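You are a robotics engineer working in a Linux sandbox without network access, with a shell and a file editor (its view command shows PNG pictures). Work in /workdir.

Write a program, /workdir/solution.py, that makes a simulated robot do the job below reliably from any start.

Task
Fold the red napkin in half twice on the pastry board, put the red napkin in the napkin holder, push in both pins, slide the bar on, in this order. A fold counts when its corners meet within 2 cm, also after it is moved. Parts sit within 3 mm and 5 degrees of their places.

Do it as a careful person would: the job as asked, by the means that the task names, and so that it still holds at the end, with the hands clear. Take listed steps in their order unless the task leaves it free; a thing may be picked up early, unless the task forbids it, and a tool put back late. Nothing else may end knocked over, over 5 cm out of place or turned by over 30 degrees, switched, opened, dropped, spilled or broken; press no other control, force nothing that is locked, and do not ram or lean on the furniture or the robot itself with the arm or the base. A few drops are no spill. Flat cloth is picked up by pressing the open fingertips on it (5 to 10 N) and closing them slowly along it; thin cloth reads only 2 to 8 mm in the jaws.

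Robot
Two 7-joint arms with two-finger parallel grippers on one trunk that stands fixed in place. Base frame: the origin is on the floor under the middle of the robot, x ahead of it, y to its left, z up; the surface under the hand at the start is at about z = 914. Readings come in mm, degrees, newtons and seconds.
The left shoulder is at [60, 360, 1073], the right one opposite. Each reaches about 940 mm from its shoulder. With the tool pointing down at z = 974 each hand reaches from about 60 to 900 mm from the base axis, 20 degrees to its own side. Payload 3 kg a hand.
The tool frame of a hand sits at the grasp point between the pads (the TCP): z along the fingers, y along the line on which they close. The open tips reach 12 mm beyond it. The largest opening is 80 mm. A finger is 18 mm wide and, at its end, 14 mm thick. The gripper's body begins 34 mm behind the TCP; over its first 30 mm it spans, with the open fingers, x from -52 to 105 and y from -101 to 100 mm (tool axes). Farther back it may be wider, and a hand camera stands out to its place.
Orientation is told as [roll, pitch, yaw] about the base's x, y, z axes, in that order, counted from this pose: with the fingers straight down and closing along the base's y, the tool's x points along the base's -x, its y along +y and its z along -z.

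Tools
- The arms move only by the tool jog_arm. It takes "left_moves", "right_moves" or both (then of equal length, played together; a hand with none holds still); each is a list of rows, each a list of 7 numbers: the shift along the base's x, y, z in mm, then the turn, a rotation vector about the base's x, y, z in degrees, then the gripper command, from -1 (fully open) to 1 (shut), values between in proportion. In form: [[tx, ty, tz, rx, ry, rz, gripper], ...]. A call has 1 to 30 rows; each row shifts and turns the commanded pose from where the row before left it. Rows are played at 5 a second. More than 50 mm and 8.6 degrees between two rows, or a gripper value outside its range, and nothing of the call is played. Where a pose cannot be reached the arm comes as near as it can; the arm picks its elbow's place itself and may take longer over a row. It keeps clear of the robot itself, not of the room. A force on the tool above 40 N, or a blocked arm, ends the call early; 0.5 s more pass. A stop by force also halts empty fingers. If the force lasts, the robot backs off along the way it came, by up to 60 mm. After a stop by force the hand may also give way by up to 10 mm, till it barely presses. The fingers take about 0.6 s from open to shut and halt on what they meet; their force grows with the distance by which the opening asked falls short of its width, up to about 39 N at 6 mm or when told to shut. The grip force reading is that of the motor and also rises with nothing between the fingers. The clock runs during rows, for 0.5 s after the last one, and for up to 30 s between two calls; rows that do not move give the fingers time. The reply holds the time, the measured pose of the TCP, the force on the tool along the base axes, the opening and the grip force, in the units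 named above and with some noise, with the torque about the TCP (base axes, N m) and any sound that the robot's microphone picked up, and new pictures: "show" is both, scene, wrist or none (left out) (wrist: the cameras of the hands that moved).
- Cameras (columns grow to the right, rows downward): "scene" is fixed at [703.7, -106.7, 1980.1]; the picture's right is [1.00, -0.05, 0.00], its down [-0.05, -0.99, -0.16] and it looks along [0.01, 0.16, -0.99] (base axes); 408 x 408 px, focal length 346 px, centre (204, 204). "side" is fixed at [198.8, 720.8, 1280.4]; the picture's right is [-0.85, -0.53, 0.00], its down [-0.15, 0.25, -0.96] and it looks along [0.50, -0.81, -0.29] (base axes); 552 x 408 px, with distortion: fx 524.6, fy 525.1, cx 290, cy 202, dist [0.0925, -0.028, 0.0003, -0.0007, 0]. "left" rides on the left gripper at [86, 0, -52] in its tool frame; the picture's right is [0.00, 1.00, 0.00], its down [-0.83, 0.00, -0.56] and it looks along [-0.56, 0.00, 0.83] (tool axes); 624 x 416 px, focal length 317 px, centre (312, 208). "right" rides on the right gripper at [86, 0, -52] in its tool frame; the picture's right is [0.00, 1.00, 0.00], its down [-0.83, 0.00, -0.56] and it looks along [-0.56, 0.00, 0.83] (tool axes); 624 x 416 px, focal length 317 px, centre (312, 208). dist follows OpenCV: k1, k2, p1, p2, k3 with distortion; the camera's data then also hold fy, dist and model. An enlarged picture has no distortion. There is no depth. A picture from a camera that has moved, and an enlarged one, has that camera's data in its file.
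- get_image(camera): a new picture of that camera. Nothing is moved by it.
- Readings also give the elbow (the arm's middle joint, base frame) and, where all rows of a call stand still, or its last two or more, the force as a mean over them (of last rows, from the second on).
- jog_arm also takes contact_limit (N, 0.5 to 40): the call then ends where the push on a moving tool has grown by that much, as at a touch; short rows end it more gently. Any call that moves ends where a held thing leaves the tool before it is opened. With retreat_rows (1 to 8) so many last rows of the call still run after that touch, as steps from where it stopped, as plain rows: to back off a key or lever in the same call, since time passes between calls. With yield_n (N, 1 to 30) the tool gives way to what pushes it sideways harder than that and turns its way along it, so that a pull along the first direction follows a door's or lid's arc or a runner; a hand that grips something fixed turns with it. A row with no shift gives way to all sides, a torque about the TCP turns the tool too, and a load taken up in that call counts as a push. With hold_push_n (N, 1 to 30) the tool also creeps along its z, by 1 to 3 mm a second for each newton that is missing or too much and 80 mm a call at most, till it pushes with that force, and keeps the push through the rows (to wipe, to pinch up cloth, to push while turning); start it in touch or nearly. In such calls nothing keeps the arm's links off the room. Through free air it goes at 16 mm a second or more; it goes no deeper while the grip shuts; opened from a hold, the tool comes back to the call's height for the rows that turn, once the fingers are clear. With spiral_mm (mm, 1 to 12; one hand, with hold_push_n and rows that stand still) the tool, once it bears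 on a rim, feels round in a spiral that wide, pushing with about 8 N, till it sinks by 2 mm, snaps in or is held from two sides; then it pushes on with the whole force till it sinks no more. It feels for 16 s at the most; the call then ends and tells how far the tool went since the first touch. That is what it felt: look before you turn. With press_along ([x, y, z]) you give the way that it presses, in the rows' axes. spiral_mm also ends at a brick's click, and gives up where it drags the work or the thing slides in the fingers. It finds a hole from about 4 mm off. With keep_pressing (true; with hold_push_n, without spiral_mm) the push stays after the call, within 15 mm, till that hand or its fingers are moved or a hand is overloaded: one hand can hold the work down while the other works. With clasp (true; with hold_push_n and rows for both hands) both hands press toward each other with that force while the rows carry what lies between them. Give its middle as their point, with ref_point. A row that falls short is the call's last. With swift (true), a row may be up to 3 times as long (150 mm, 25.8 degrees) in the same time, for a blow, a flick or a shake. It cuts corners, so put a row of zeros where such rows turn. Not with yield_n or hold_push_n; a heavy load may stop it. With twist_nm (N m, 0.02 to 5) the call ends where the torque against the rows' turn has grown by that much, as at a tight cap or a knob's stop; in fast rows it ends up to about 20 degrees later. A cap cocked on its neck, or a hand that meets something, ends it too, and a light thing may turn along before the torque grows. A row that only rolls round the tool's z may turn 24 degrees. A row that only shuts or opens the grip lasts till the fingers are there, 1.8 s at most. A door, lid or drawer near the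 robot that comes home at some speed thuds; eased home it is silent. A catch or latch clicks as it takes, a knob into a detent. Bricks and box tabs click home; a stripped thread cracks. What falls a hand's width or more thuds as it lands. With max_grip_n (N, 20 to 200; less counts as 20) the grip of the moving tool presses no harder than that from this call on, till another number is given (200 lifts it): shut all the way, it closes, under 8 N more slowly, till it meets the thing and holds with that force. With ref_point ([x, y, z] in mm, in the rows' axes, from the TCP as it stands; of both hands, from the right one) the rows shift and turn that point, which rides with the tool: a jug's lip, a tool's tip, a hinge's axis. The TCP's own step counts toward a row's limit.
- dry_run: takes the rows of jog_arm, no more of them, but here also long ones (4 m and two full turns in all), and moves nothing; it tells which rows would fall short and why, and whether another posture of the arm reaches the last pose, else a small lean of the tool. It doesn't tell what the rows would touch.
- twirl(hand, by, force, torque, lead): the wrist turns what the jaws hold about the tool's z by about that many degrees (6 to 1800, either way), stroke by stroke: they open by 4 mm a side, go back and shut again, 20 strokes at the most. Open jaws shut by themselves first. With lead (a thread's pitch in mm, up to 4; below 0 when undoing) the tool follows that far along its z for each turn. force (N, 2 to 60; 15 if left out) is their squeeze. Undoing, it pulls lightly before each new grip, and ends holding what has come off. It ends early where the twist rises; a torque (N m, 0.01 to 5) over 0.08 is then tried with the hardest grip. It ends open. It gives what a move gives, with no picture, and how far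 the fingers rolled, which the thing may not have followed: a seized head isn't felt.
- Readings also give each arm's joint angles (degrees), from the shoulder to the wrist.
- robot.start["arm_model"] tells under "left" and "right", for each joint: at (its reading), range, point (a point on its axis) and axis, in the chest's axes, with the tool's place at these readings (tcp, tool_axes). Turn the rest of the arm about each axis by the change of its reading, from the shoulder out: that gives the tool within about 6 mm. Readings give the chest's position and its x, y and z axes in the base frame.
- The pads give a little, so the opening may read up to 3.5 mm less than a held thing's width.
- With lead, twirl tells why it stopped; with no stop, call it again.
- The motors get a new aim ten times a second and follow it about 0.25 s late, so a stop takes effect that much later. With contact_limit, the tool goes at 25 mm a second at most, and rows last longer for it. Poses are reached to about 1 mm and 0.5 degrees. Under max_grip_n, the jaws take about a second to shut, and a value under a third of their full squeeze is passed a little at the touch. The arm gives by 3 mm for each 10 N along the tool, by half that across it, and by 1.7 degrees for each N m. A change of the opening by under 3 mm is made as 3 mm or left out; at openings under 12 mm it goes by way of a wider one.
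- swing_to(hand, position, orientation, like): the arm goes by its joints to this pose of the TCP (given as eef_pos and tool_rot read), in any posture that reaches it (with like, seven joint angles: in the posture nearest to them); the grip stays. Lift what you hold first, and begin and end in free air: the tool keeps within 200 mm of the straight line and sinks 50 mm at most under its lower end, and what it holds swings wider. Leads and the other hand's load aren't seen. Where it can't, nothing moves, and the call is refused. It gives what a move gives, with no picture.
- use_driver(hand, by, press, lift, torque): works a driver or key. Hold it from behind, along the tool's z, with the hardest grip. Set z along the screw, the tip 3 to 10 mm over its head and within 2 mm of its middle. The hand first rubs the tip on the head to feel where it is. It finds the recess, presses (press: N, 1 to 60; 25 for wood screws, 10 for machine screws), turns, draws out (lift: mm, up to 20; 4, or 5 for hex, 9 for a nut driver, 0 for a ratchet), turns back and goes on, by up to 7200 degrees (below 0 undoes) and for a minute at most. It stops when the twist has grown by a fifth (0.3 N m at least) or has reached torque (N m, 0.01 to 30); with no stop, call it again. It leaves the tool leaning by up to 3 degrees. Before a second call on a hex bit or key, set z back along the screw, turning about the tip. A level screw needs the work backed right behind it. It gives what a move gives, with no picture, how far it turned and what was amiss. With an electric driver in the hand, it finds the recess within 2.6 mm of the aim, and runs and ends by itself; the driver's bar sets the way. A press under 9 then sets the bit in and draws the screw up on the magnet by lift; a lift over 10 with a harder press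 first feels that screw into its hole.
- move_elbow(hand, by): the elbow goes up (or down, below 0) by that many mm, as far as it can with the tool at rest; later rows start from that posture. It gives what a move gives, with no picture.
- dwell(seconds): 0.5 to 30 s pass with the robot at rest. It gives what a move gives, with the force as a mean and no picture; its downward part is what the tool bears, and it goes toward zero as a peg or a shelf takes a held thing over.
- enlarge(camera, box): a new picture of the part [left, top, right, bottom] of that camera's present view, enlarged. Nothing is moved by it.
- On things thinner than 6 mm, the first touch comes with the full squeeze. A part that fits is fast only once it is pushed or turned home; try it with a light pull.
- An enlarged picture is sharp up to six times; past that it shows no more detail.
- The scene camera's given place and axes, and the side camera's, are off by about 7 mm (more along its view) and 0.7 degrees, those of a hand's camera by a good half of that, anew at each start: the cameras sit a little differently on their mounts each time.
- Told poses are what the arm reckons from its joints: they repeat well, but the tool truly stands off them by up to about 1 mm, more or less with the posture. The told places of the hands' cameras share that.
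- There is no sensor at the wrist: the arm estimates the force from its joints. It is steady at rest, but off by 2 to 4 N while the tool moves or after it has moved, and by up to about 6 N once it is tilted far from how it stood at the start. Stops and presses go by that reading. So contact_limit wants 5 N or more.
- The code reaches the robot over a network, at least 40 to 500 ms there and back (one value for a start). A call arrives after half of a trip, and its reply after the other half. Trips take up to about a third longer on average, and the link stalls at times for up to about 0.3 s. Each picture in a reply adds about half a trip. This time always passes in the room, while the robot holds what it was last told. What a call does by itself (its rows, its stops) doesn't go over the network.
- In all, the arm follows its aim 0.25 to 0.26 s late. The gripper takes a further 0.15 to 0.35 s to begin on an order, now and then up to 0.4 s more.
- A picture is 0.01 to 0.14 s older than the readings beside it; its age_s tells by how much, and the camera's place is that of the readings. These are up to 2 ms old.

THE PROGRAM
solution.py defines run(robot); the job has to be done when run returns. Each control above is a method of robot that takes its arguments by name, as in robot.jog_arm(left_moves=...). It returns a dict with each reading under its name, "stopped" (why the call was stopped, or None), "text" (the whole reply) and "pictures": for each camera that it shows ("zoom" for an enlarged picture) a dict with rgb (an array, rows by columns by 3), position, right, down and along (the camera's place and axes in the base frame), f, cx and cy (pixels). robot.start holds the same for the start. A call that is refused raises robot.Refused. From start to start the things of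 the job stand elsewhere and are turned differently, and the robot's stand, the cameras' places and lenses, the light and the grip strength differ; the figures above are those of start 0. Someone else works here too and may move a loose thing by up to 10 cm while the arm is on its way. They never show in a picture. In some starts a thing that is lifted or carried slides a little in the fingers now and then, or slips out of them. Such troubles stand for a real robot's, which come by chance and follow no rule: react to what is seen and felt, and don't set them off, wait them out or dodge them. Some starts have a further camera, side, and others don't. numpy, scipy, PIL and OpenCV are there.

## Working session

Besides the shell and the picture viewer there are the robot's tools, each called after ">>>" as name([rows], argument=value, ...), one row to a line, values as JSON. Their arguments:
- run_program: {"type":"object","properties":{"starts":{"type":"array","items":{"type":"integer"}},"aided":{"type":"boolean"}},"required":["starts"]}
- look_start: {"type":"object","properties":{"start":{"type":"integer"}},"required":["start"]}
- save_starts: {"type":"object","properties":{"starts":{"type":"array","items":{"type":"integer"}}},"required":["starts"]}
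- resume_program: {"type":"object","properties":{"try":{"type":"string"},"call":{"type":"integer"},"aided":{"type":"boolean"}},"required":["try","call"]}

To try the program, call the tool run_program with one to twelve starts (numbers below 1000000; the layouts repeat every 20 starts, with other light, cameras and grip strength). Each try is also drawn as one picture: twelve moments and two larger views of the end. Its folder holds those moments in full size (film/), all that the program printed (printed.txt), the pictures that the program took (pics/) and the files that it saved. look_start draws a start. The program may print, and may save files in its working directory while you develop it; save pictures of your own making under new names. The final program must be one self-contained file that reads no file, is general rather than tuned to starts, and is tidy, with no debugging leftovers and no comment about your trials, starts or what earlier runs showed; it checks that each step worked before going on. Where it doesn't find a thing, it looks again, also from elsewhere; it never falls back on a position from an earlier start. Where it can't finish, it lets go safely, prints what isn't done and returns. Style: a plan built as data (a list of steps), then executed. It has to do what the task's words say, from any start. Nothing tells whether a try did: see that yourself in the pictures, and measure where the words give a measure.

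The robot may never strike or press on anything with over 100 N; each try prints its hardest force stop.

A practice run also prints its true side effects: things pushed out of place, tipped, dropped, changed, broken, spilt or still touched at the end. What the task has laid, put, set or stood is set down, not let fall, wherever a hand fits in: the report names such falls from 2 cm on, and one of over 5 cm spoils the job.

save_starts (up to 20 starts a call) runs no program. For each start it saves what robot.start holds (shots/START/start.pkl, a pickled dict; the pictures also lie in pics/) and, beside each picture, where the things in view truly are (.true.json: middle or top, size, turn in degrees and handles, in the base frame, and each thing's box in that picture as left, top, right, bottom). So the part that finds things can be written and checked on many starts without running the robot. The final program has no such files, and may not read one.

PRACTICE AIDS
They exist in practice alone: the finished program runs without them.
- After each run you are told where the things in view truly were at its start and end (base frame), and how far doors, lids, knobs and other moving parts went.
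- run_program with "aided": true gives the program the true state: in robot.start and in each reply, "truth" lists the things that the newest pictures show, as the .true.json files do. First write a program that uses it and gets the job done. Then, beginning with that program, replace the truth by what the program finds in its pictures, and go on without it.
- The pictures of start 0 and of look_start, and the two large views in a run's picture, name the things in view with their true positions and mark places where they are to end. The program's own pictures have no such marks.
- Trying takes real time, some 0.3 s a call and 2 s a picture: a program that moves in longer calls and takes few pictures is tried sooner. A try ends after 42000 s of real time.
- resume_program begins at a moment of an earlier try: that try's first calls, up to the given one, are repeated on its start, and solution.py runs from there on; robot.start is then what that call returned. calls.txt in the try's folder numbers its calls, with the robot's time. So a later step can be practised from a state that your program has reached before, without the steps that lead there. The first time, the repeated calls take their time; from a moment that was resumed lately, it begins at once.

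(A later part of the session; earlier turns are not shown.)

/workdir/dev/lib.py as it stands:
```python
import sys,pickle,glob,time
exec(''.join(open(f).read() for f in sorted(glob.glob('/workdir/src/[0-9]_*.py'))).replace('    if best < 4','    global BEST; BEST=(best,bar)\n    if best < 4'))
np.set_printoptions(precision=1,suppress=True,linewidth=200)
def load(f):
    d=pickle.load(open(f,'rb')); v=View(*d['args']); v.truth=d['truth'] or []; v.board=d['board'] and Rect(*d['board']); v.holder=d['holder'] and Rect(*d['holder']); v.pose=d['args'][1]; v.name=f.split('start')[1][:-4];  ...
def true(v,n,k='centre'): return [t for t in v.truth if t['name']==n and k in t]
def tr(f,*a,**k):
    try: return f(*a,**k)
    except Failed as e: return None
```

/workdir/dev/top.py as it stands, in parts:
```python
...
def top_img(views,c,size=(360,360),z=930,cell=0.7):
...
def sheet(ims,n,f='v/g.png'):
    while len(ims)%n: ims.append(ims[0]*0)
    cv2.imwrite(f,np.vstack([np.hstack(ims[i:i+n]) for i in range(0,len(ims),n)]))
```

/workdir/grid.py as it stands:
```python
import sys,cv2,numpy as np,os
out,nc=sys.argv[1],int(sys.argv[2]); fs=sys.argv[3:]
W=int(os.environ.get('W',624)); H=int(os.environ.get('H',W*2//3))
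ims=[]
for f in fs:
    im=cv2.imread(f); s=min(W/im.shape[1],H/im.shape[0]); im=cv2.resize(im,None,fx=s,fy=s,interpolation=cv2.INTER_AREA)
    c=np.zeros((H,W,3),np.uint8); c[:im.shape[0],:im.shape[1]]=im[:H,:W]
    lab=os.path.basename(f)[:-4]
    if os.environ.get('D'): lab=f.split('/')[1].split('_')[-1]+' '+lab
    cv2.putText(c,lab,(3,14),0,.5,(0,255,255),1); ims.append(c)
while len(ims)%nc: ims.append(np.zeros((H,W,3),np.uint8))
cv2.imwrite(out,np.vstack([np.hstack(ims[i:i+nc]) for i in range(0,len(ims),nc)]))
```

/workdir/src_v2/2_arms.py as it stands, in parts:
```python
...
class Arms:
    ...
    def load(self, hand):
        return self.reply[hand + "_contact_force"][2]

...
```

>>> run_program(starts=[20,24,27,29,30,32,33,34,35,36,38,39], aided=true)

```text
start 20: the program ran to its end; ended at 227 s after 168 calls; force stops 0; side effects: none; picture: runs/016_start20/film.png
truly, at the start (base frame, mm): red napkin middle [755.0, 17.0, 927.0], its own corners [[606.0, 157.0, 915.0], [612.0, -124.0, 915.0], [905.0, -128.0, 927.0], [900.0, 166.0, 927.0]], 97% lying open; pastry board top [809.0, 14.0, 926.0], turned -89.0 degrees; napkin holder top [690.0, -300.0, 922.0], turned 0.0 degrees; weight bar middle [666.0, 314.0, 923.0], turned -3.0 degrees; brass pin middle [647.0, 370.0, 946.0], turned -92.0 degrees; brass pin middle [697.0, 368.0, 946.0], turned -92.0 degrees; napkin holder middle [690.0, -300.0, 927.0], turned 0.0 degrees; bottle stopper middle [661.0, 253.0, 924.0], turned -174.0 degrees; pin block middle [672.0, 369.0, 924.0], turned -2.0 degrees; pastry board middle [809.0, 14.0, 920.0], turned -89.0 degrees; cutlery drawer middle [736.0, -255.0, 786.0], slid to 0.0 (shut 0.0, open 380.0)
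truly, at the end (base frame, mm): red napkin middle [683.0, -299.0, 926.0], its own corners [[768.0, -234.0, 932.0], [740.0, -241.0, 923.0], [750.0, -233.0, 923.0], [743.0, -235.0, 944.0]], 27% lying open; pastry board top [810.0, 15.0, 926.0], turned -90.0 degrees; napkin holder top [690.0, -300.0, 922.0], turned 0.0 degrees; weight bar middle [666.0, 314.0, 923.0], turned -3.0 degrees; brass pin middle [647.0, 370.0, 946.0], turned -92.0 degrees; brass pin middle [697.0, 368.0, 946.0], turned -92.0 degrees; napkin holder middle [690.0, -300.0, 927.0], turned 0.0 degrees; pin block middle [672.0, 369.0, 924.0], turned -2.0 degrees; bottle stopper middle [661.0, 253.0, 924.0], turned -174.0 degrees; cutlery drawer middle [736.0, -255.0, 786.0], slid to 0.0 (shut 0.0, open 380.0); towel drawer middle [737.0, 172.0, 787.0], slid to 0.0 (shut 0.0, open 380.0); wrap drawer middle [740.0, 527.0, 789.0], slid to 0.0 (shut 0.0, open 380.0); pastry board middle [810.0, 15.0, 920.0], turned -90.0 degrees; tea towel middle [960.0, 501.0, 917.0], its own corners [[793.0, 615.0, 915.0], [795.0, 611.0, 917.0], [802.0, 612.0, 918.0], [807.0, 612.0, 920.0]], 27% lying open
truly, parts that move: cutlery drawer slides from 0 (shut) to 380 (open) mm: 0 at the start, 0 to 0 on the way, 0 at the end; towel drawer slides from 0 (shut) to 380 (open) mm: 0 at the start, 0 to 0 on the way, 0 at the end; wrap drawer slides from 0 (shut) to 380 (open) mm: 0 at the start, 0 to 0 on the way, 0 at the end
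fold the napkin in half again: a hand fell short of its goal
Done.

start 24: the program ran to its end; ended at 255 s after 170 calls; force stops 0; side effects: none; picture: runs/016_start24/film.png
truly, at the start (base frame, mm): red napkin middle [714.0, 8.0, 928.0], its own corners [[561.0, 148.0, 927.0], [568.0, -133.0, 927.0], [864.0, -136.0, 926.0], [859.0, 158.0, 927.0]], 98% lying open; pastry board top [716.0, 43.0, 926.0], turned -91.0 degrees; napkin holder top [690.0, -300.0, 922.0], turned 0.0 degrees; weight bar middle [689.0, 304.0, 923.0], turned 2.0 degrees; brass pin middle [613.0, 409.0, 946.0], turned -127.0 degrees; brass pin middle [654.0, 379.0, 946.0], turned -127.0 degrees; pin block middle [634.0, 394.0, 924.0], turned -37.0 degrees; bottle stopper middle [661.0, 253.0, 924.0], turned -174.0 degrees; napkin holder middle [690.0, -300.0, 927.0], turned 0.0 degrees; pastry board middle [716.0, 43.0, 920.0], turned -91.0 degrees; towel drawer middle [737.0, 172.0, 787.0], slid to 0.0 (shut 0.0, open 380.0)
truly, at the end (base frame, mm): red napkin middle [682.0, -299.0, 925.0], its own corners [[757.0, -225.0, 923.0], [756.0, -245.0, 923.0], [756.0, -243.0, 923.0], [742.0, -221.0, 924.0]], 28% lying open; pastry board top [726.0, 37.0, 926.0], turned -90.0 degrees; napkin holder top [690.0, -300.0, 922.0], turned 0.0 degrees; weight bar middle [689.0, 304.0, 923.0], turned 2.0 degrees; brass pin middle [613.0, 409.0, 946.0], turned -127.0 degrees; brass pin middle [654.0, 379.0, 946.0], turned -127.0 degrees; napkin holder middle [690.0, -300.0, 927.0], turned 0.0 degrees; pin block middle [634.0, 394.0, 924.0], turned -37.0 degrees; bottle stopper middle [661.0, 253.0, 924.0], turned -174.0 degrees; cutlery drawer middle [736.0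, -255.0, 786.0], slid to 0.0 (shut 0.0, open 380.0); pastry board middle [726.0, 37.0, 920.0], turned -90.0 degrees; towel drawer middle [737.0, 172.0, 787.0], slid to 0.0 (shut 0.0, open 380.0); wrap drawer middle [740.0, 527.0, 789.0], slid to 0.0 (shut 0.0, open 380.0); tea towel middle [960.0, 501.0, 917.0], its own corners [[793.0, 615.0, 915.0], [795.0, 611.0, 917.0], [802.0, 612.0, 918.0], [807.0, 612.0, 920.0]], 27% lying open
truly, parts that move: towel drawer slides from 0 (shut) to 380 (open) mm: 0 at the start, 0 to 0 on the way, 0 at the end; cutlery drawer slides from 0 (shut) to 380 (open) mm: 0 at the start, 0 to 0 on the way, 0 at the end; wrap drawer slides from 0 (shut) to 380 (open) mm: 0 at the start, 0 to 0 on the way, 0 at the end
Done.

start 27: the program ran to its end; ended at 142 s after 99 calls; force stops 0; side effects: none; picture: runs/016_start27/film.png
truly, at the start (base frame, mm): red napkin middle [752.0, -31.0, 927.0], its own corners [[602.0, 110.0, 920.0], [606.0, -171.0, 927.0], [902.0, -176.0, 927.0], [898.0, 118.0, 927.0]], 98% lying open; pastry board top [784.0, -22.0, 926.0], turned -93.0 degrees; napkin holder top [690.0, -350.0, 922.0], turned 0.0 degrees; weight bar middle [572.0, 313.0, 923.0], turned 88.0 degrees; brass pin middle [673.0, 274.0, 946.0], turned -74.0 degrees; brass pin middle [721.0, 288.0, 946.0], turned -74.0 degrees; bottle stopper middle [661.0, 203.0, 924.0], turned -174.0 degrees; pin block middle [697.0, 281.0, 924.0], turned 16.0 degrees; napkin holder middle [690.0, -350.0, 927.0], turned 0.0 degrees
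truly, at the end (base frame, mm): red napkin middle [789.0, -30.0, 929.0], its own corners [[656.0, 51.0, 928.0], [926.0, -2.0, 942.0], [936.0, 3.0, 927.0], [654.0, 49.0, 927.0]], 44% lying open; pastry board top [788.0, -27.0, 926.0], turned -94.0 degrees; napkin holder top [690.0, -350.0, 922.0], turned 0.0 degrees; weight bar middle [572.0, 313.0, 923.0], turned 88.0 degrees; brass pin middle [673.0, 274.0, 946.0], turned -74.0 degrees; brass pin middle [721.0, 288.0, 946.0], turned -74.0 degrees; bottle stopper middle [661.0, 203.0, 924.0], turned -174.0 degrees; pastry board middle [788.0, -27.0, 920.0], turned -94.0 degrees; pin block middle [697.0, 281.0, 924.0], turned 16.0 degrees; napkin holder middle [690.0, -350.0, 927.0], turned 0.0 degrees; towel drawer middle [737.0, 122.0, 787.0], slid to 0.0 (shut 0.0, open 380.0); cutlery drawer middle [736.0, -305.0, 786.0], slid to 0.0 (shut 0.0, open 380.0)
truly, parts that move: cutlery drawer slides from 0 (shut) to 380 (open) mm: 0 at the start, 0 to 0 on the way, 0 at the end; towel drawer slides from 0 (shut) to 380 (open) mm: 0 at the start, 0 to 0 on the way, 0 at the end; wrap drawer slides from 0 (shut) to 380 (open) mm: 0 at the start, 0 to 0 on the way, 0 at the end
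Not done: turn the napkin; fold the napkin in half again; put the napkin in the holder; centre the napkin in the holder

start 29: the program ran to its end; ended at 203 s after 168 calls; force stops 0; side effects: none; picture: runs/016_start29/film.png
truly, at the start (base frame, mm): red napkin middle [746.0, 9.0, 928.0], its own corners [[603.0, 159.0, 927.0], [591.0, -122.0, 927.0], [887.0, -144.0, 927.0], [901.0, 149.0, 926.0]], 98% lying open; pastry board top [714.0, 13.0, 926.0], turned -91.0 degrees; napkin holder top [690.0, -300.0, 922.0], turned 0.0 degrees; weight bar middle [822.0, 307.0, 923.0], turned 4.0 degrees; brass pin middle [677.0, 406.0, 946.0], turned -117.0 degrees; brass pin middle [722.0, 383.0, 946.0], turned -117.0 degrees; bottle stopper middle [661.0, 253.0, 924.0], turned -174.0 degrees; pin block middle [699.0, 394.0, 924.0], turned -27.0 degrees; napkin holder middle [690.0, -300.0, 927.0], turned 0.0 degrees; pastry board middle [714.0, 13.0, 920.0], turned -91.0 degrees
truly, at the end (base frame, mm): red napkin middle [733.0, 15.0, 929.0], its own corners [[665.0, 108.0, 927.0], [697.0, 84.0, 927.0], [697.0, 85.0, 927.0], [646.0, 85.0, 928.0]], 30% lying open; pastry board top [729.0, 23.0, 926.0], turned -92.0 degrees; napkin holder top [690.0, -300.0, 922.0], turned 0.0 degrees; weight bar middle [822.0, 307.0, 923.0], turned 4.0 degrees; brass pin middle [677.0, 406.0, 946.0], turned -117.0 degrees; brass pin middle [722.0, 383.0, 946.0], turned -117.0 degrees; pastry board middle [729.0, 23.0, 920.0], turned -92.0 degrees; bottle stopper middle [661.0, 253.0, 924.0], turned -174.0 degrees; napkin holder middle [690.0, -300.0, 927.0], turned 0.0 degrees; pin block middle [699.0, 394.0, 924.0], turned -27.0 degrees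; towel drawer middle [737.0, 172.0, 787.0], slid to 0.0 (shut 0.0, open 380.0); cutlery drawer middle [736.0, -255.0, 786.0], slid to 0.0 (shut 0.0, open 380.0)
truly, parts that move: cutlery drawer slides from 0 (shut) to 380 (open) mm: 0 at the start, 0 to 0 on the way, 0 at the end; towel drawer slides from 0 (shut) to 380 (open) mm: 0 at the start, 0 to 0 on the way, 0 at the end; wrap drawer slides from 0 (shut) to 380 (open) mm: 0 at the start, 0 to 0 on the way, 0 at the end
fold the napkin in half again: the napkin does not lie folded in half
fold the napkin in half again: the napkin does not lie folded in half
Not done: fold the napkin in half again; put the napkin in the holder; centre the napkin in the holder

start 30: the program ran to its end; ended at 221 s after 180 calls; force stops 0; side effects: none; picture: runs/016_start30/film.png
truly, at the start (base frame, mm): red napkin middle [727.0, 42.0, 928.0], its own corners [[573.0, 180.0, 927.0], [582.0, -100.0, 927.0], [879.0, -101.0, 927.0], [871.0, 193.0, 927.0]], 98% lying open; pastry board top [730.0, 16.0, 926.0], turned -88.0 degrees; napkin holder top [690.0, -300.0, 922.0], turned 0.0 degrees; weight bar middle [750.0, 328.0, 923.0], turned 0.0 degrees; brass pin middle [622.0, 393.0, 946.0], turned -83.0 degrees; brass pin middle [672.0, 399.0, 946.0], turned -83.0 degrees; bottle stopper middle [661.0, 253.0, 924.0], turned -174.0 degrees; pin block middle [647.0, 396.0, 924.0], turned 7.0 degrees; pastry board middle [730.0, 16.0, 920.0], turned -88.0 degrees; napkin holder middle [690.0, -300.0, 927.0], turned 0.0 degrees
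truly, at the end (base frame, mm): red napkin middle [687.0, -299.0, 926.0], its own corners [[762.0, -232.0, 928.0], [756.0, -232.0, 928.0], [758.0, -230.0, 923.0], [747.0, -232.0, 930.0]], 26% lying open; pastry board top [737.0, 17.0, 926.0], turned -88.0 degrees; napkin holder top [690.0, -300.0, 922.0], turned 0.0 degrees; weight bar middle [750.0, 328.0, 923.0], turned 0.0 degrees; brass pin middle [622.0, 393.0, 946.0], turned -83.0 degrees; brass pin middle [672.0, 399.0, 946.0], turned -83.0 degrees; napkin holder middle [690.0, -300.0, 927.0], turned 0.0 degrees; pin block middle [647.0, 396.0, 924.0], turned 7.0 degrees; bottle stopper middle [661.0, 253.0, 924.0], turned -174.0 degrees; cutlery drawer middle [736.0, -255.0, 786.0], slid to 0.0 (shut 0.0, open 380.0); towel drawer middle [737.0, 172.0, 787.0], slid to 0.0 (shut 0.0, open 380.0); pastry board middle [737.0, 17.0, 920.0], turned -88.0 degrees; wrap drawer middle [740.0, 527.0, 789.0], slid to 0.0 (shut 0.0, open 380.0); tea towel middle [960.0, 501.0, 917.0], its own corners [[793.0, 615.0, 915.0], [795.0, 611.0, 917.0], [802.0, 612.0, 918.0], [807.0, 612.0, 920.0]], 27% lying open
truly, parts that move: cutlery drawer slides from 0 (shut) to 380 (open) mm: 0 at the start, 0 to 0 on the way, 0 at the end; towel drawer slides from 0 (shut) to 380 (open) mm: 0 at the start, 0 to 0 on the way, 0 at the end; wrap drawer slides from 0 (shut) to 380 (open) mm: 0 at the start, 0 to 0 on the way, 0 at the end
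Done.

start 32: the program ran to its end; ended at 205 s after 174 calls; force stops 0; side effects: none; picture: runs/016_start32/film.png
truly, at the start (base frame, mm): red napkin middle [731.0, 40.0, 927.0], its own corners [[583.0, 181.0, 915.0], [587.0, -100.0, 915.0], [880.0, -105.0, 927.0], [877.0, 189.0, 927.0]], 97% lying open; pastry board top [786.0, 19.0, 926.0], turned -88.0 degrees; napkin holder top [690.0, -300.0, 922.0], turned 0.0 degrees; weight bar middle [778.0, 369.0, 923.0], turned -91.0 degrees; brass pin middle [672.0, 322.0, 946.0], turned -58.0 degrees; brass pin middle [714.0, 348.0, 946.0], turned -58.0 degrees; napkin holder middle [690.0, -300.0, 927.0], turned 0.0 degrees; pastry board middle [786.0, 19.0, 920.0], turned -88.0 degrees; bottle stopper middle [661.0, 253.0, 924.0], turned -174.0 degrees; pin block middle [693.0, 335.0, 924.0], turned 32.0 degrees; cutlery drawer middle [736.0, -255.0, 786.0], slid to 0.0 (shut 0.0, open 380.0)
truly, at the end (base frame, mm): red napkin middle [686.0, -299.0, 926.0], its own corners [[760.0, -233.0, 934.0], [754.0, -234.0, 924.0], [754.0, -231.0, 923.0], [750.0, -238.0, 936.0]], 25% lying open; pastry board top [788.0, 20.0, 926.0], turned -88.0 degrees; napkin holder top [690.0, -300.0, 922.0], turned 0.0 degrees; weight bar middle [778.0, 369.0, 923.0], turned -91.0 degrees; brass pin middle [672.0, 322.0, 946.0], turned -58.0 degrees; brass pin middle [714.0, 348.0, 946.0], turned -58.0 degrees; napkin holder middle [690.0, -300.0, 927.0], turned 0.0 degrees; pin block middle [693.0, 335.0, 924.0], turned 32.0 degrees; bottle stopper middle [661.0, 253.0, 924.0], turned -174.0 degrees; cutlery drawer middle [736.0, -255.0, 786.0], slid to 0.0 (shut 0.0, open 380.0); towel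 drawer middle [737.0, 172.0, 787.0], slid to 0.0 (shut 0.0, open 380.0); wrap drawer middle [740.0, 527.0, 789.0], slid to 0.0 (shut 0.0, open 380.0); pastry board middle [788.0, 20.0, 920.0], turned -88.0 degrees; tea towel middle [960.0, 501.0, 917.0], its own corners [[793.0, 615.0, 915.0], [795.0, 611.0, 917.0], [802.0, 612.0, 918.0], [807.0, 612.0, 920.0]], 27% lying open
truly, parts that move: cutlery drawer slides from 0 (shut) to 380 (open) mm: 0 at the start, 0 to 0 on the way, 0 at the end; towel drawer slides from 0 (shut) to 380 (open) mm: 0 at the start, 0 to 0 on the way, 0 at the end; wrap drawer slides from 0 (shut) to 380 (open) mm: 0 at the start, 0 to 0 on the way, 0 at the end
Done.

start 33: the program ran to its end; ended at 234 s after 190 calls; force stops 0; side effects: none; picture: runs/016_start33/film.png
truly, at the start (base frame, mm): red napkin middle [744.0, -12.0, 928.0], its own corners [[596.0, 133.0, 927.0], [593.0, -148.0, 927.0], [889.0, -161.0, 927.0], [894.0, 132.0, 927.0]], 99% lying open; pastry board top [763.0, -20.0, 926.0], turned -87.0 degrees; napkin holder top [690.0, -350.0, 922.0], turned 0.0 degrees; weight bar middle [701.0, 270.0, 923.0], turned 5.0 degrees; brass pin middle [646.0, 379.0, 946.0], turned -100.0 degrees; brass pin middle [696.0, 371.0, 946.0], turned -100.0 degrees; bottle stopper middle [661.0, 203.0, 924.0], turned -174.0 degrees; pin block middle [671.0, 375.0, 924.0], turned -10.0 degrees; napkin holder middle [690.0, -350.0, 927.0], turned 0.0 degrees; pastry board middle [763.0, -20.0, 920.0], turned -87.0 degrees
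truly, at the end (base frame, mm): red napkin middle [775.0, -31.0, 930.0], its own corners [[688.0, 41.0, 932.0], [748.0, 22.0, 927.0], [739.0, 36.0, 927.0], [691.0, 25.0, 936.0]], 30% lying open; pastry board top [775.0, -28.0, 926.0], turned -86.0 degrees; napkin holder top [690.0, -350.0, 922.0], turned 0.0 degrees; weight bar middle [701.0, 270.0, 923.0], turned 5.0 degrees; brass pin middle [646.0, 379.0, 946.0], turned -100.0 degrees; brass pin middle [696.0, 371.0, 946.0], turned -100.0 degrees; bottle stopper middle [661.0, 203.0, 924.0], turned -174.0 degrees; pastry board middle [775.0, -28.0, 920.0], turned -86.0 degrees; napkin holder middle [690.0, -350.0, 927.0], turned 0.0 degrees; pin block middle [671.0, 375.0, 924.0], turned -10.0 degrees
truly, parts that move: towel drawer slides from 0 (shut) to 380 (open) mm: 0 at the start, 0 to 0 on the way, 0 at the end; cutlery drawer slides from 0 (shut) to 380 (open) mm: 0 at the start, 0 to 0 on the way, 0 at the end; wrap drawer slides from 0 (shut) to 380 (open) mm: 0 at the start, 0 to 0 on the way, 0 at the end
fold the napkin in half again: the lower layer stays behind
fold the napkin in half again: the napkin does not lie folded in half
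Not done: fold the napkin in half again; put the napkin in the holder; centre the napkin in the holder

start 34: the program ran to its end; ended at 340 s after 241 calls; force stops 0; side effects: none; picture: runs/016_start34/film.png
truly, at the start (base frame, mm): red napkin middle [747.0, -16.0, 926.0], its own corners [[592.0, 119.0, 915.0], [615.0, -165.0, 915.0], [903.0, -152.0, 927.0], [886.0, 140.0, 927.0]], 96% lying open; pastry board top [817.0, -31.0, 926.0], turned -89.0 degrees; napkin holder top [690.0, -350.0, 922.0], turned 0.0 degrees; weight bar middle [666.0, 273.0, 923.0], turned 1.0 degrees; brass pin middle [682.0, 367.0, 946.0], turned -108.0 degrees; brass pin middle [730.0, 351.0, 946.0], turned -108.0 degrees; bottle stopper middle [661.0, 203.0, 924.0], turned -174.0 degrees; pin block middle [706.0, 359.0, 924.0], turned -18.0 degrees; napkin holder middle [690.0, -350.0, 927.0], turned 0.0 degrees
truly, at the end (base frame, mm): red napkin middle [686.0, -361.0, 926.0], its own corners [[762.0, -287.0, 928.0], [748.0, -323.0, 923.0], [760.0, -310.0, 923.0], [750.0, -288.0, 935.0]], 26% lying open; pastry board top [840.0, -43.0, 926.0], turned -88.0 degrees; napkin holder top [690.0, -350.0, 922.0], turned 0.0 degrees; weight bar middle [666.0, 273.0, 923.0], turned 1.0 degrees; brass pin middle [682.0, 367.0, 946.0], turned -108.0 degrees; brass pin middle [730.0, 351.0, 946.0], turned -108.0 degrees; napkin holder middle [690.0, -350.0, 927.0], turned 0.0 degrees; pin block middle [706.0, 359.0, 924.0], turned -18.0 degrees; bottle stopper middle [661.0, 203.0, 924.0], turned -174.0 degrees; tea towel middle [960.0, 451.0, 917.0], its own corners [[793.0, 565.0, 915.0], [795.0, 561.0, 917.0], [802.0, 562.0, 918.0], [807.0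, 562.0, 920.0]], 27% lying open; pastry board middle [840.0, -43.0, 920.0], turned -88.0 degrees
truly, parts that move: cutlery drawer slides from 0 (shut) to 380 (open) mm: 0 at the start, 0 to 0 on the way, 0 at the end; towel drawer slides from 0 (shut) to 380 (open) mm: 0 at the start, 0 to 0 on the way, 0 at the end; wrap drawer slides from 0 (shut) to 380 (open) mm: 0 at the start, 0 to 0 on the way, 0 at the end
fold the napkin in half again: the lower layer stays behind
fold the napkin in half again: the right hand holds nothing
fold the napkin in half again: a hand fell short of its goal
Done.

start 35: the program ran to its end; ended at 200 s after 169 calls; force stops 0; side effects: none; picture: runs/016_start35/film.png
truly, at the start (base frame, mm): red napkin middle [731.0, 3.0, 928.0], its own corners [[590.0, 155.0, 927.0], [574.0, -126.0, 927.0], [869.0, -153.0, 927.0], [888.0, 140.0, 927.0]], 97% lying open; pastry board top [754.0, 20.0, 926.0], turned -90.0 degrees; napkin holder top [690.0, -300.0, 922.0], turned 0.0 degrees; weight bar middle [713.0, 332.0, 923.0], turned -2.0 degrees; brass pin middle [668.0, 390.0, 946.0], turned -91.0 degrees; brass pin middle [718.0, 389.0, 946.0], turned -91.0 degrees; napkin holder middle [690.0, -300.0, 927.0], turned 0.0 degrees; bottle stopper middle [661.0, 253.0, 924.0], turned -174.0 degrees; pastry board middle [754.0, 20.0, 920.0], turned -90.0 degrees; pin block middle [693.0, 390.0, 924.0], turned -1.0 degrees; cutlery drawer middle [736.0, -255.0, 786.0], slid to 0.0 (shut 0.0, open 380.0); towel drawer middle [737.0, 172.0, 787.0], slid to 0.0 (shut 0.0, open 380.0)
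truly, at the end (base frame, mm): red napkin middle [758.0, 12.0, 928.0], its own corners [[620.0, 84.0, 930.0], [886.0, 74.0, 943.0], [899.0, 66.0, 927.0], [625.0, 59.0, 927.0]], 52% lying open; pastry board top [778.0, 2.0, 926.0], turned -89.0 degrees; napkin holder top [690.0, -300.0, 922.0], turned 0.0 degrees; weight bar middle [713.0, 332.0, 923.0], turned -2.0 degrees; brass pin middle [668.0, 390.0, 946.0], turned -91.0 degrees; brass pin middle [718.0, 389.0, 946.0], turned -91.0 degrees; bottle stopper middle [661.0, 253.0, 924.0], turned -174.0 degrees; pastry board middle [778.0, 2.0, 920.0], turned -89.0 degrees; napkin holder middle [690.0, -300.0, 927.0], turned 0.0 degrees; pin block middle [693.0, 390.0, 924.0], turned -1.0 degrees; towel drawer middle [737.0, 172.0, 787.0], slid to 0.0 (shut 0.0, open 380.0); cutlery drawer middle [736.0, -255.0, 786.0], slid to 0.0 (shut 0.0, open 380.0)
truly, parts that move: cutlery drawer slides from 0 (shut) to 380 (open) mm: 0 at the start, 0 to 0 on the way, 0 at the end; towel drawer slides from 0 (shut) to 380 (open) mm: 0 at the start, 0 to 0 on the way, 0 at the end; wrap drawer slides from 0 (shut) to 380 (open) mm: 0 at the start, 0 to 0 on the way, 0 at the end
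fold the napkin in half again: the lower layer stays behind
fold the napkin in half again: the lower layer stays behind
fold the napkin in half again: the napkin's corner is not where it was
Not done: fold the napkin in half again; put the napkin in the holder; centre the napkin in the holder

start 36: the program ran to its end; ended at 124 s after 99 calls; force stops 0; side effects: none; picture: runs/016_start36/film.png
truly, at the start (base frame, mm): red napkin middle [745.0, 10.0, 927.0], its own corners [[586.0, 139.0, 915.0], [609.0, -141.0, 927.0], [905.0, -123.0, 927.0], [879.0, 169.0, 927.0]], 97% lying open; pastry board top [787.0, 7.0, 926.0], turned -89.0 degrees; napkin holder top [690.0, -300.0, 922.0], turned 0.0 degrees; weight bar middle [672.0, 322.0, 923.0], turned 6.0 degrees; brass pin middle [706.0, 423.0, 946.0], turned -108.0 degrees; brass pin middle [754.0, 407.0, 946.0], turned -108.0 degrees; bottle stopper middle [661.0, 253.0, 924.0], turned -174.0 degrees; napkin holder middle [690.0, -300.0, 927.0], turned 0.0 degrees; pin block middle [730.0, 415.0, 924.0], turned -18.0 degrees; pastry board middle [787.0, 7.0, 920.0], turned -89.0 degrees; cutlery drawer middle [736.0, -255.0, 786.0], slid to 0.0 (shut 0.0, open 380.0); towel drawer middle [737.0, 172.0, 787.0], slid to 0.0 (shut 0.0, open 380.0)
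truly, at the end (base frame, mm): red napkin middle [791.0, 3.0, 929.0], its own corners [[656.0, 72.0, 928.0], [918.0, 34.0, 929.0], [928.0, 41.0, 927.0], [654.0, 70.0, 927.0]], 41% lying open; pastry board top [787.0, 7.0, 926.0], turned -89.0 degrees; napkin holder top [690.0, -300.0, 922.0], turned 0.0 degrees; weight bar middle [672.0, 322.0, 923.0], turned 6.0 degrees; brass pin middle [706.0, 423.0, 946.0], turned -108.0 degrees; brass pin middle [754.0, 407.0, 946.0], turned -108.0 degrees; bottle stopper middle [661.0, 253.0, 924.0], turned -174.0 degrees; pastry board middle [787.0, 7.0, 920.0], turned -89.0 degrees; napkin holder middle [690.0, -300.0, 927.0], turned 0.0 degrees; towel drawer middle [737.0, 172.0, 787.0], slid to 0.0 (shut 0.0, open 380.0); pin block middle [730.0, 415.0, 924.0], turned -18.0 degrees; cutlery drawer middle [736.0, -255.0, 786.0], slid to 0.0 (shut 0.0, open 380.0)
truly, parts that move: cutlery drawer slides from 0 (shut) to 380 (open) mm: 0 at the start, 0 to 0 on the way, 0 at the end; towel drawer slides from 0 (shut) to 380 (open) mm: 0 at the start, 0 to 0 on the way, 0 at the end; wrap drawer slides from 0 (shut) to 380 (open) mm: 0 at the start, 0 to 0 on the way, 0 at the end
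Not done: turn the napkin; fold the napkin in half again; put the napkin in the holder; centre the napkin in the holder

start 38: the program ran to its end; ended at 122 s after 102 calls; force stops 0; side effects: none; picture: runs/016_start38/film.png
truly, at the start (base frame, mm): red napkin middle [742.0, 34.0, 928.0], its own corners [[587.0, 171.0, 927.0], [599.0, -110.0, 927.0], [895.0, -107.0, 927.0], [885.0, 186.0, 927.0]], 98% lying open; pastry board top [775.0, 18.0, 926.0], turned -87.0 degrees; napkin holder top [690.0, -300.0, 922.0], turned 0.0 degrees; weight bar middle [697.0, 303.0, 923.0], turned -2.0 degrees; brass pin middle [636.0, 379.0, 946.0], turned -85.0 degrees; brass pin middle [686.0, 383.0, 946.0], turned -85.0 degrees; napkin holder middle [690.0, -300.0, 927.0], turned 0.0 degrees; bottle stopper middle [661.0, 253.0, 924.0], turned -174.0 degrees; pin block middle [661.0, 381.0, 924.0], turned 5.0 degrees; pastry board middle [775.0, 18.0, 920.0], turned -87.0 degrees; cutlery drawer middle [736.0, -255.0, 786.0], slid to 0.0 (shut 0.0, open 380.0)
truly, at the end (base frame, mm): red napkin middle [780.0, 12.0, 929.0], its own corners [[641.0, 77.0, 931.0], [910.0, 47.0, 931.0], [920.0, 50.0, 927.0], [639.0, 76.0, 927.0]], 43% lying open; pastry board top [775.0, 17.0, 926.0], turned -87.0 degrees; napkin holder top [690.0, -300.0, 922.0], turned 0.0 degrees; weight bar middle [697.0, 303.0, 923.0], turned -2.0 degrees; brass pin middle [636.0, 379.0, 946.0], turned -85.0 degrees; brass pin middle [686.0, 383.0, 946.0], turned -85.0 degrees; bottle stopper middle [661.0, 253.0, 924.0], turned -174.0 degrees; pastry board middle [775.0, 17.0, 920.0], turned -87.0 degrees; napkin holder middle [690.0, -300.0, 927.0], turned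 0.0 degrees; pin block middle [661.0, 381.0, 924.0], turned 5.0 degrees; towel drawer middle [737.0, 172.0, 787.0], slid to 0.0 (shut 0.0, open 380.0); cutlery drawer middle [736.0, -255.0, 786.0], slid to 0.0 (shut 0.0, open 380.0)
truly, parts that move: cutlery drawer slides from 0 (shut) to 380 (open) mm: 0 at the start, 0 to 0 on the way, 0 at the end; towel drawer slides from 0 (shut) to 380 (open) mm: 0 at the start, 0 to 0 on the way, 0 at the end; wrap drawer slides from 0 (shut) to 380 (open) mm: 0 at the start, 0 to 0 on the way, 0 at the end
Not done: turn the napkin; fold the napkin in half again; put the napkin in the holder; centre the napkin in the holder

start 39: the program ran to its end; ended at 255 s after 194 calls; force stops 0; side effects: none; picture: runs/016_start39/film.png
truly, at the start (base frame, mm): red napkin middle [737.0, 0.0, 928.0], its own corners [[582.0, 137.0, 927.0], [593.0, -143.0, 927.0], [890.0, -142.0, 927.0], [880.0, 152.0, 927.0]], 98% lying open; pastry board top [768.0, 18.0, 926.0], turned -88.0 degrees; napkin holder top [690.0, -300.0, 922.0], turned 0.0 degrees; weight bar middle [676.0, 331.0, 923.0], turned -1.0 degrees; brass pin middle [695.0, 401.0, 946.0], turned -91.0 degrees; brass pin middle [745.0, 399.0, 946.0], turned -91.0 degrees; bottle stopper middle [661.0, 253.0, 924.0], turned -174.0 degrees; napkin holder middle [690.0, -300.0, 927.0], turned 0.0 degrees; pin block middle [720.0, 400.0, 924.0], turned -1.0 degrees; pastry board middle [768.0, 18.0, 920.0], turned -88.0 degrees; cutlery drawer middle [736.0, -255.0, 786.0], slid to 0.0 (shut 0.0, open 380.0)
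truly, at the end (base frame, mm): red napkin middle [688.0, -309.0, 925.0], its own corners [[615.0, -228.0, 923.0], [651.0, -241.0, 923.0], [640.0, -234.0, 923.0], [609.0, -245.0, 928.0]], 29% lying open; pastry board top [779.0, 13.0, 926.0], turned -87.0 degrees; napkin holder top [690.0, -300.0, 922.0], turned 0.0 degrees; weight bar middle [676.0, 331.0, 923.0], turned -1.0 degrees; brass pin middle [695.0, 401.0, 946.0], turned -91.0 degrees; brass pin middle [745.0, 399.0, 946.0], turned -91.0 degrees; napkin holder middle [690.0, -300.0, 927.0], turned 0.0 degrees; bottle stopper middle [661.0, 253.0, 924.0], turned -174.0 degrees; pin block middle [720.0, 400.0, 924.0], turned -1.0 degrees; cutlery drawer middle [736.0, -255.0, 786.0], slid to 0.0 (shut 0.0, open 380.0); towel drawer middle [737.0, 172.0, 787.0], slid to 0.0 (shut 0.0, open 380.0); pastry board middle [779.0, 13.0, 920.0], turned -87.0 degrees; tea towel middle [960.0, 501.0, 917.0], its own corners [[793.0, 615.0, 915.0], [795.0, 611.0, 917.0], [802.0, 612.0, 918.0], [807.0, 612.0, 920.0]], 27% lying open
truly, parts that move: cutlery drawer slides from 0 (shut) to 380 (open) mm: 0 at the start, 0 to 0 on the way, 0 at the end; towel drawer slides from 0 (shut) to 380 (open) mm: 0 at the start, 0 to 0 on the way, 0 at the end; wrap drawer slides from 0 (shut) to 380 (open) mm: 0 at the start, 0 to 0 on the way, 0 at the end
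fold the napkin in half again: the napkin does not lie folded in half
Done.
```

```bash
cd /workdir; for d in runs/016*; do echo == $d; grep -E "^(VARY|RES|FAIL|END)|>>" $d/log.txt | sed -e 's/^RES //' | cut -c1-110 | head -11; done
```

```text
== runs/016_start20
VARY 0 40 1
fold_once 03 -10,-5,5 12 -22,19,15
smooth_corners 03 -1,2,0 12 -8,8,3
turn_strip 03 -2,-1,0 12 -10,-7,4
bare 1.0 
fold_again spread 58 12,-3,15 -10,-6,1 0,0,0 -45,-14,10
smooth_top spread 34 16,8,5 -14,-8,0 0,0,0 -9,13,14
   >> left hand out of reach, approached as far as the arm can: row 6 (row 6: the arm is stretched; short by 7
FAIL pat_corners Failed('a hand fell short of its goal') 
pat_corners spread 34 16,8,5 -14,-8,0 0,0,0 -9,13,14
   >> left hand out of reach, approached as far as the arm can: row 1 (row 1: the arm is stretched; short by 9
== runs/016_start24
VARY 4 40 1
fold_once 03 -9,-11,11 12 -30,22,13
smooth_corners 03 0,0,3 12 -3,2,11
turn_strip 03 0,0,4 12 -3,-2,11
bare 1.0 
fold_again spread 23 -1,19,6 -2,-1,1 0,0,0 -17,15,5
smooth_top spread 27 3,18,0 0,-1,1 0,0,0 -15,22,1
pat_corners spread 29 2,19,0 -1,0,1 0,0,0 -16,24,1
carry_napkin spread 29 1,19,0 1,-2,0 0,0,0 -15,22,1
centre_napkin spread 28 1,18,0 0,-2,0 0,0,0 -14,22,1
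END real 2085
== runs/016_start27
VARY 7 30 2
   >> stopped in row 1 (right hand): the held thing left the tool; the commanded pose is now the measured one
fold_once 03 0,-8,1 12 -41,21,15
smooth_corners 03 3,-3,1 12 -9,5,15
turn_strip 03 2,2,1 12 -9,-5,15
turn_strip 03 2,2,1 12 -10,-5,15
turn_strip 03 2,2,1 12 -10,-5,15
END real 888
== runs/016_start29
VARY 9 30 1
fold_once 03 -12,-16,12 12 -28,22,8
smooth_corners 03 -2,-1,6 12 -7,7,17
turn_strip 03 1,-2,6 12 -7,-6,17
bare 1.0 
fold_again spread 34 4,9,0 -5,0,11 0,0,0 -16,-17,8
smooth_top spread 50 20,34,0 -1,0,0 0,0,0 -5,50,1
pat_corners spread 51 20,34,0 -1,0,0 0,0,0 -4,51,1
turn_strip spread 51 -34,20,0 0,0,0 0,0,0 -51,-4,1
FAIL fold_again Failed('the napkin does not lie folded in half') 
fold_again spread 51 -34,20,0 0,0,0 0,0,0 -51,-4,1
== runs/016_start30
VARY 10 40 2
fold_once 03 -9,-16,12 12 -23,17,14
smooth_corners 03 0,0,5 12 -4,5,14
turn_strip 03 0,0,4 12 -6,-4,14
bare 1.0 
fold_again spread 21 1,5,10 -4,0,7 0,0,0 -13,-10,6
smooth_top spread 15 2,6,3 -2,0,2 0,0,0 -13,4,5
pat_corners spread 15 2,6,3 -2,0,2 0,0,0 -13,4,5
carry_napkin spread 15 4,-1,5 -2,-1,5 0,0,0 -11,-2,7
centre_napkin spread 15 4,-2,5 -2,-2,5 0,0,0 -11,-2,7
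END real 1893
== runs/016_start32
VARY 12 40 1
   >> stopped in row 1 (left hand): the held thing left the tool; the commanded pose is now the measured one
fold_once 03 -10,-11,6 12 -22,11,13
smooth_corners 03 -1,-1,1 12 -3,1,7
turn_strip 03 1,-1,1 12 -1,-3,7
bare 1.0 
fold_again spread 27 2,-2,19 -1,-2,1 0,0,0 -17,-16,13
smooth_top spread 16 5,4,10 0,-2,1 0,0,0 -3,-3,15
pat_corners spread 13 5,4,9 0,-2,0 0,0,0 -4,-4,12
carry_napkin spread 16 6,-1,11 0,-2,1 0,0,0 -4,-7,14
centre_napkin spread 15 6,-2,11 0,-3,1 0,0,0 -4,-7,13
== runs/016_start33
VARY 13 30 1
fold_once 03 -9,-10,1 12 -20,9,11
smooth_corners 03 2,-1,0 12 -12,4,1
turn_strip 03 1,1,0 12 -8,-10,1
bare 1.0 forced
FAIL fold_again Failed('the lower layer stays behind') 
fold_again 03 2,2,0 12 -8,-10,1
   >> stopped in row 6 (left hand): the force on the tool changed by as much as was asked; the commanded pose 
turn_strip 03 1,7,2 12 -7,-11,1
bare 1.0 
fold_again spread 40 -18,16,31 -9,-8,0 0,0,0 -26,6,18
== runs/016_start34
VARY 14 40 2
fold_once 03 -13,-4,1 12 -22,18,13
smooth_corners 03 -4,0,1 12 -9,9,2
turn_strip 03 -1,-3,1 12 -11,-8,2
bare 1.0 forced
FAIL fold_again Failed('the lower layer stays behind') 
fold_again 03 -1,1,18 12 -12,-6,2
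   >> stopped in row 6 (left hand): the force on the tool changed by as much as was asked; the commanded pose 
turn_strip 03 0,-5,21 12 -11,-7,2
bare 1.0 
FAIL fold_again Failed('the right hand holds nothing') 
== runs/016_start35
VARY 15 30 2
fold_once 03 -4,-22,18 12 -31,22,13
smooth_corners 03 26,-4,7 12 5,14,16
turn_strip 03 6,27,6 12 -14,7,16
bare 0.2652777777777778 
FAIL fold_again Failed('the lower layer stays behind') 
fold_again 03 27,-2,20 12 -14,9,16
   >> stopped in row 6 (left hand): the force on the tool changed by as much as was asked; the commanded pose 
turn_strip 03 10,17,12 12 -14,7,16
bare 0.11666666666666667 
FAIL fold_again Failed('the lower layer stays behind') 
== runs/016_start36
VARY 16 40 1
fold_once 03 -3,-8,1 12 -23,6,12
smooth_corners 03 4,-3,1 12 -11,3,1
turn_strip 03 2,3,1 12 -10,-7,1
turn_strip 03 2,3,1 12 -9,-7,1
turn_strip 03 2,2,1 12 -10,-7,2
END real 782
== runs/016_start38
VARY 18 40 2
fold_once 03 -6,-8,3 12 -20,13,12
smooth_corners 03 2,-1,3 12 -8,7,3
turn_strip 03 2,2,4 12 -11,-4,4
turn_strip 03 2,2,4 12 -11,-3,4
turn_strip 03 2,1,4 12 -10,-3,4
END real 771
== runs/016_start39
VARY 19 30 2
fold_once 03 -6,-16,14 12 -23,9,10
smooth_corners 03 3,-5,8 12 -11,3,1
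turn_strip 03 6,2,8 12 -6,-10,1
bare 1.0 
fold_again spread 30 -8,21,0 -7,-9,0 0,0,0 -22,3,12
smooth_top spread 42 1,27,0 -8,-14,0 0,0,0 -9,26,4
pat_corners spread 42 0,27,0 -9,-14,0 0,0,0 -10,26,4
turn_strip spread 42 -27,3,0 13,-9,0 0,0,0 -26,-7,4
FAIL fold_again Failed('the napkin does not lie folded in half') 
fold_again spread 42 -27,3,0 13,-9,0 0,0,0 -26,-7,4
```

```bash
cd /workdir && python3 - <<'E'
exec(open('dev/top.py').read())
ims=[]
for d in sorted(glob.glob('runs/016*')):
    fs=sorted(glob.glob(d+'/v*_measures_*.pkl'))[:2]
    vs=[load(f) for f in fs]; c=true(vs[0],'red napkin')[0]['centre']
    ims.append(top_img(vs,c,(230,360),cell=0.7))
sheet(ims,3)
E
```

```text
(no output)
```

View /workdir/v/g.png

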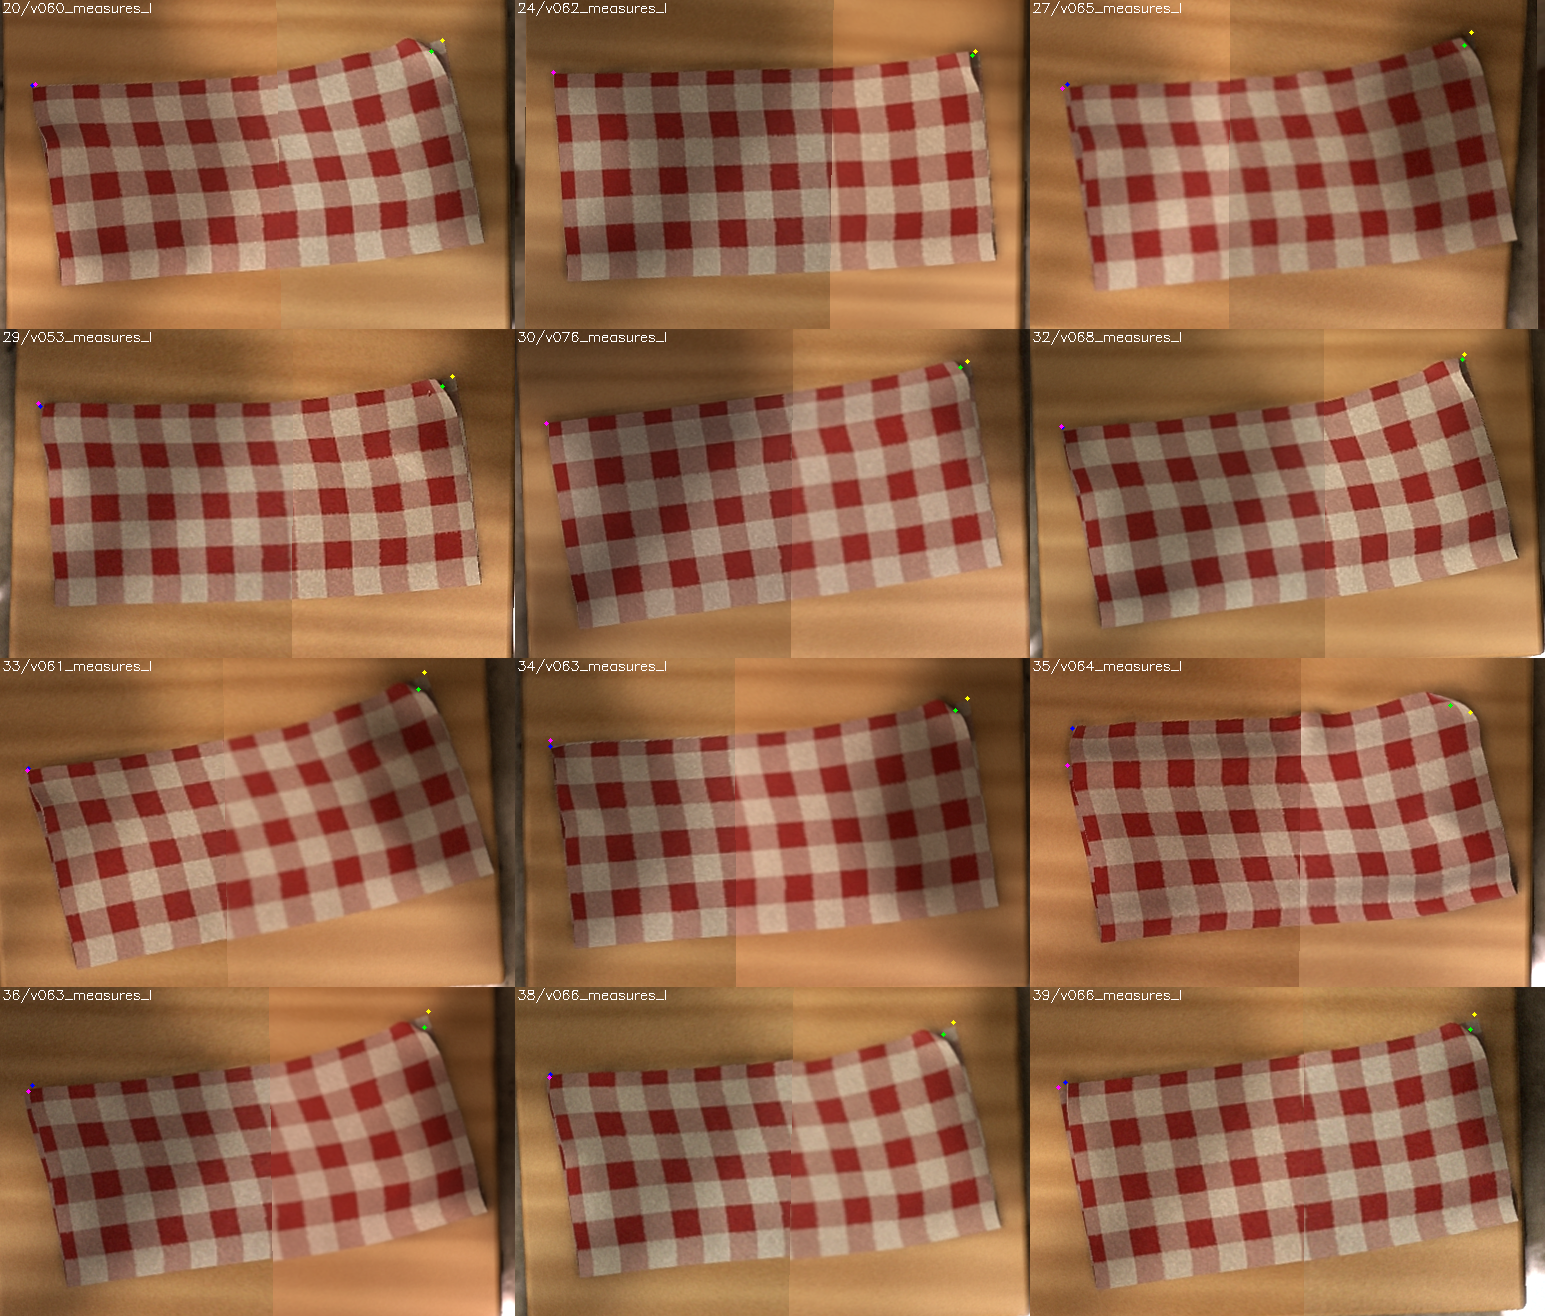

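```bash
cd /workdir && grep -h "GOAL lies_lengthwise" runs/016_start{27,36,38}/log.txt | sed -n '2p;6p;10p'; python3 - <<'E'
exec(open('dev/top.py').read())
ims=[]
for d in sorted(glob.glob('runs/016*')):
    fs=sorted(glob.glob(d+'/v*_lies_lengthwise_*.pkl'))[:2]
    vs=[load(f) for f in fs]; c=true(vs[0],'red napkin')[0]['centre']
    ims.append(top_img(vs,c,(330,200),cell=0.8))
sheet(ims,6)
E
D=1 W=390 python3 grid.py v/h.png 4 $(for s in 20 24 29 39; do for a in fold_once smooth_corners fold_again smooth_top; do ls runs/016_start$s/s_$a.png; done; done)
```

```text
GOAL lies_lengthwise False [776.4,-33.8 yaw -16.5 269x143]
GOAL lies_lengthwise False [776.2,10 yaw -1.8 250x144]
GOAL lies_lengthwise False [767.8,15.2 yaw -0.0 256x143]
```

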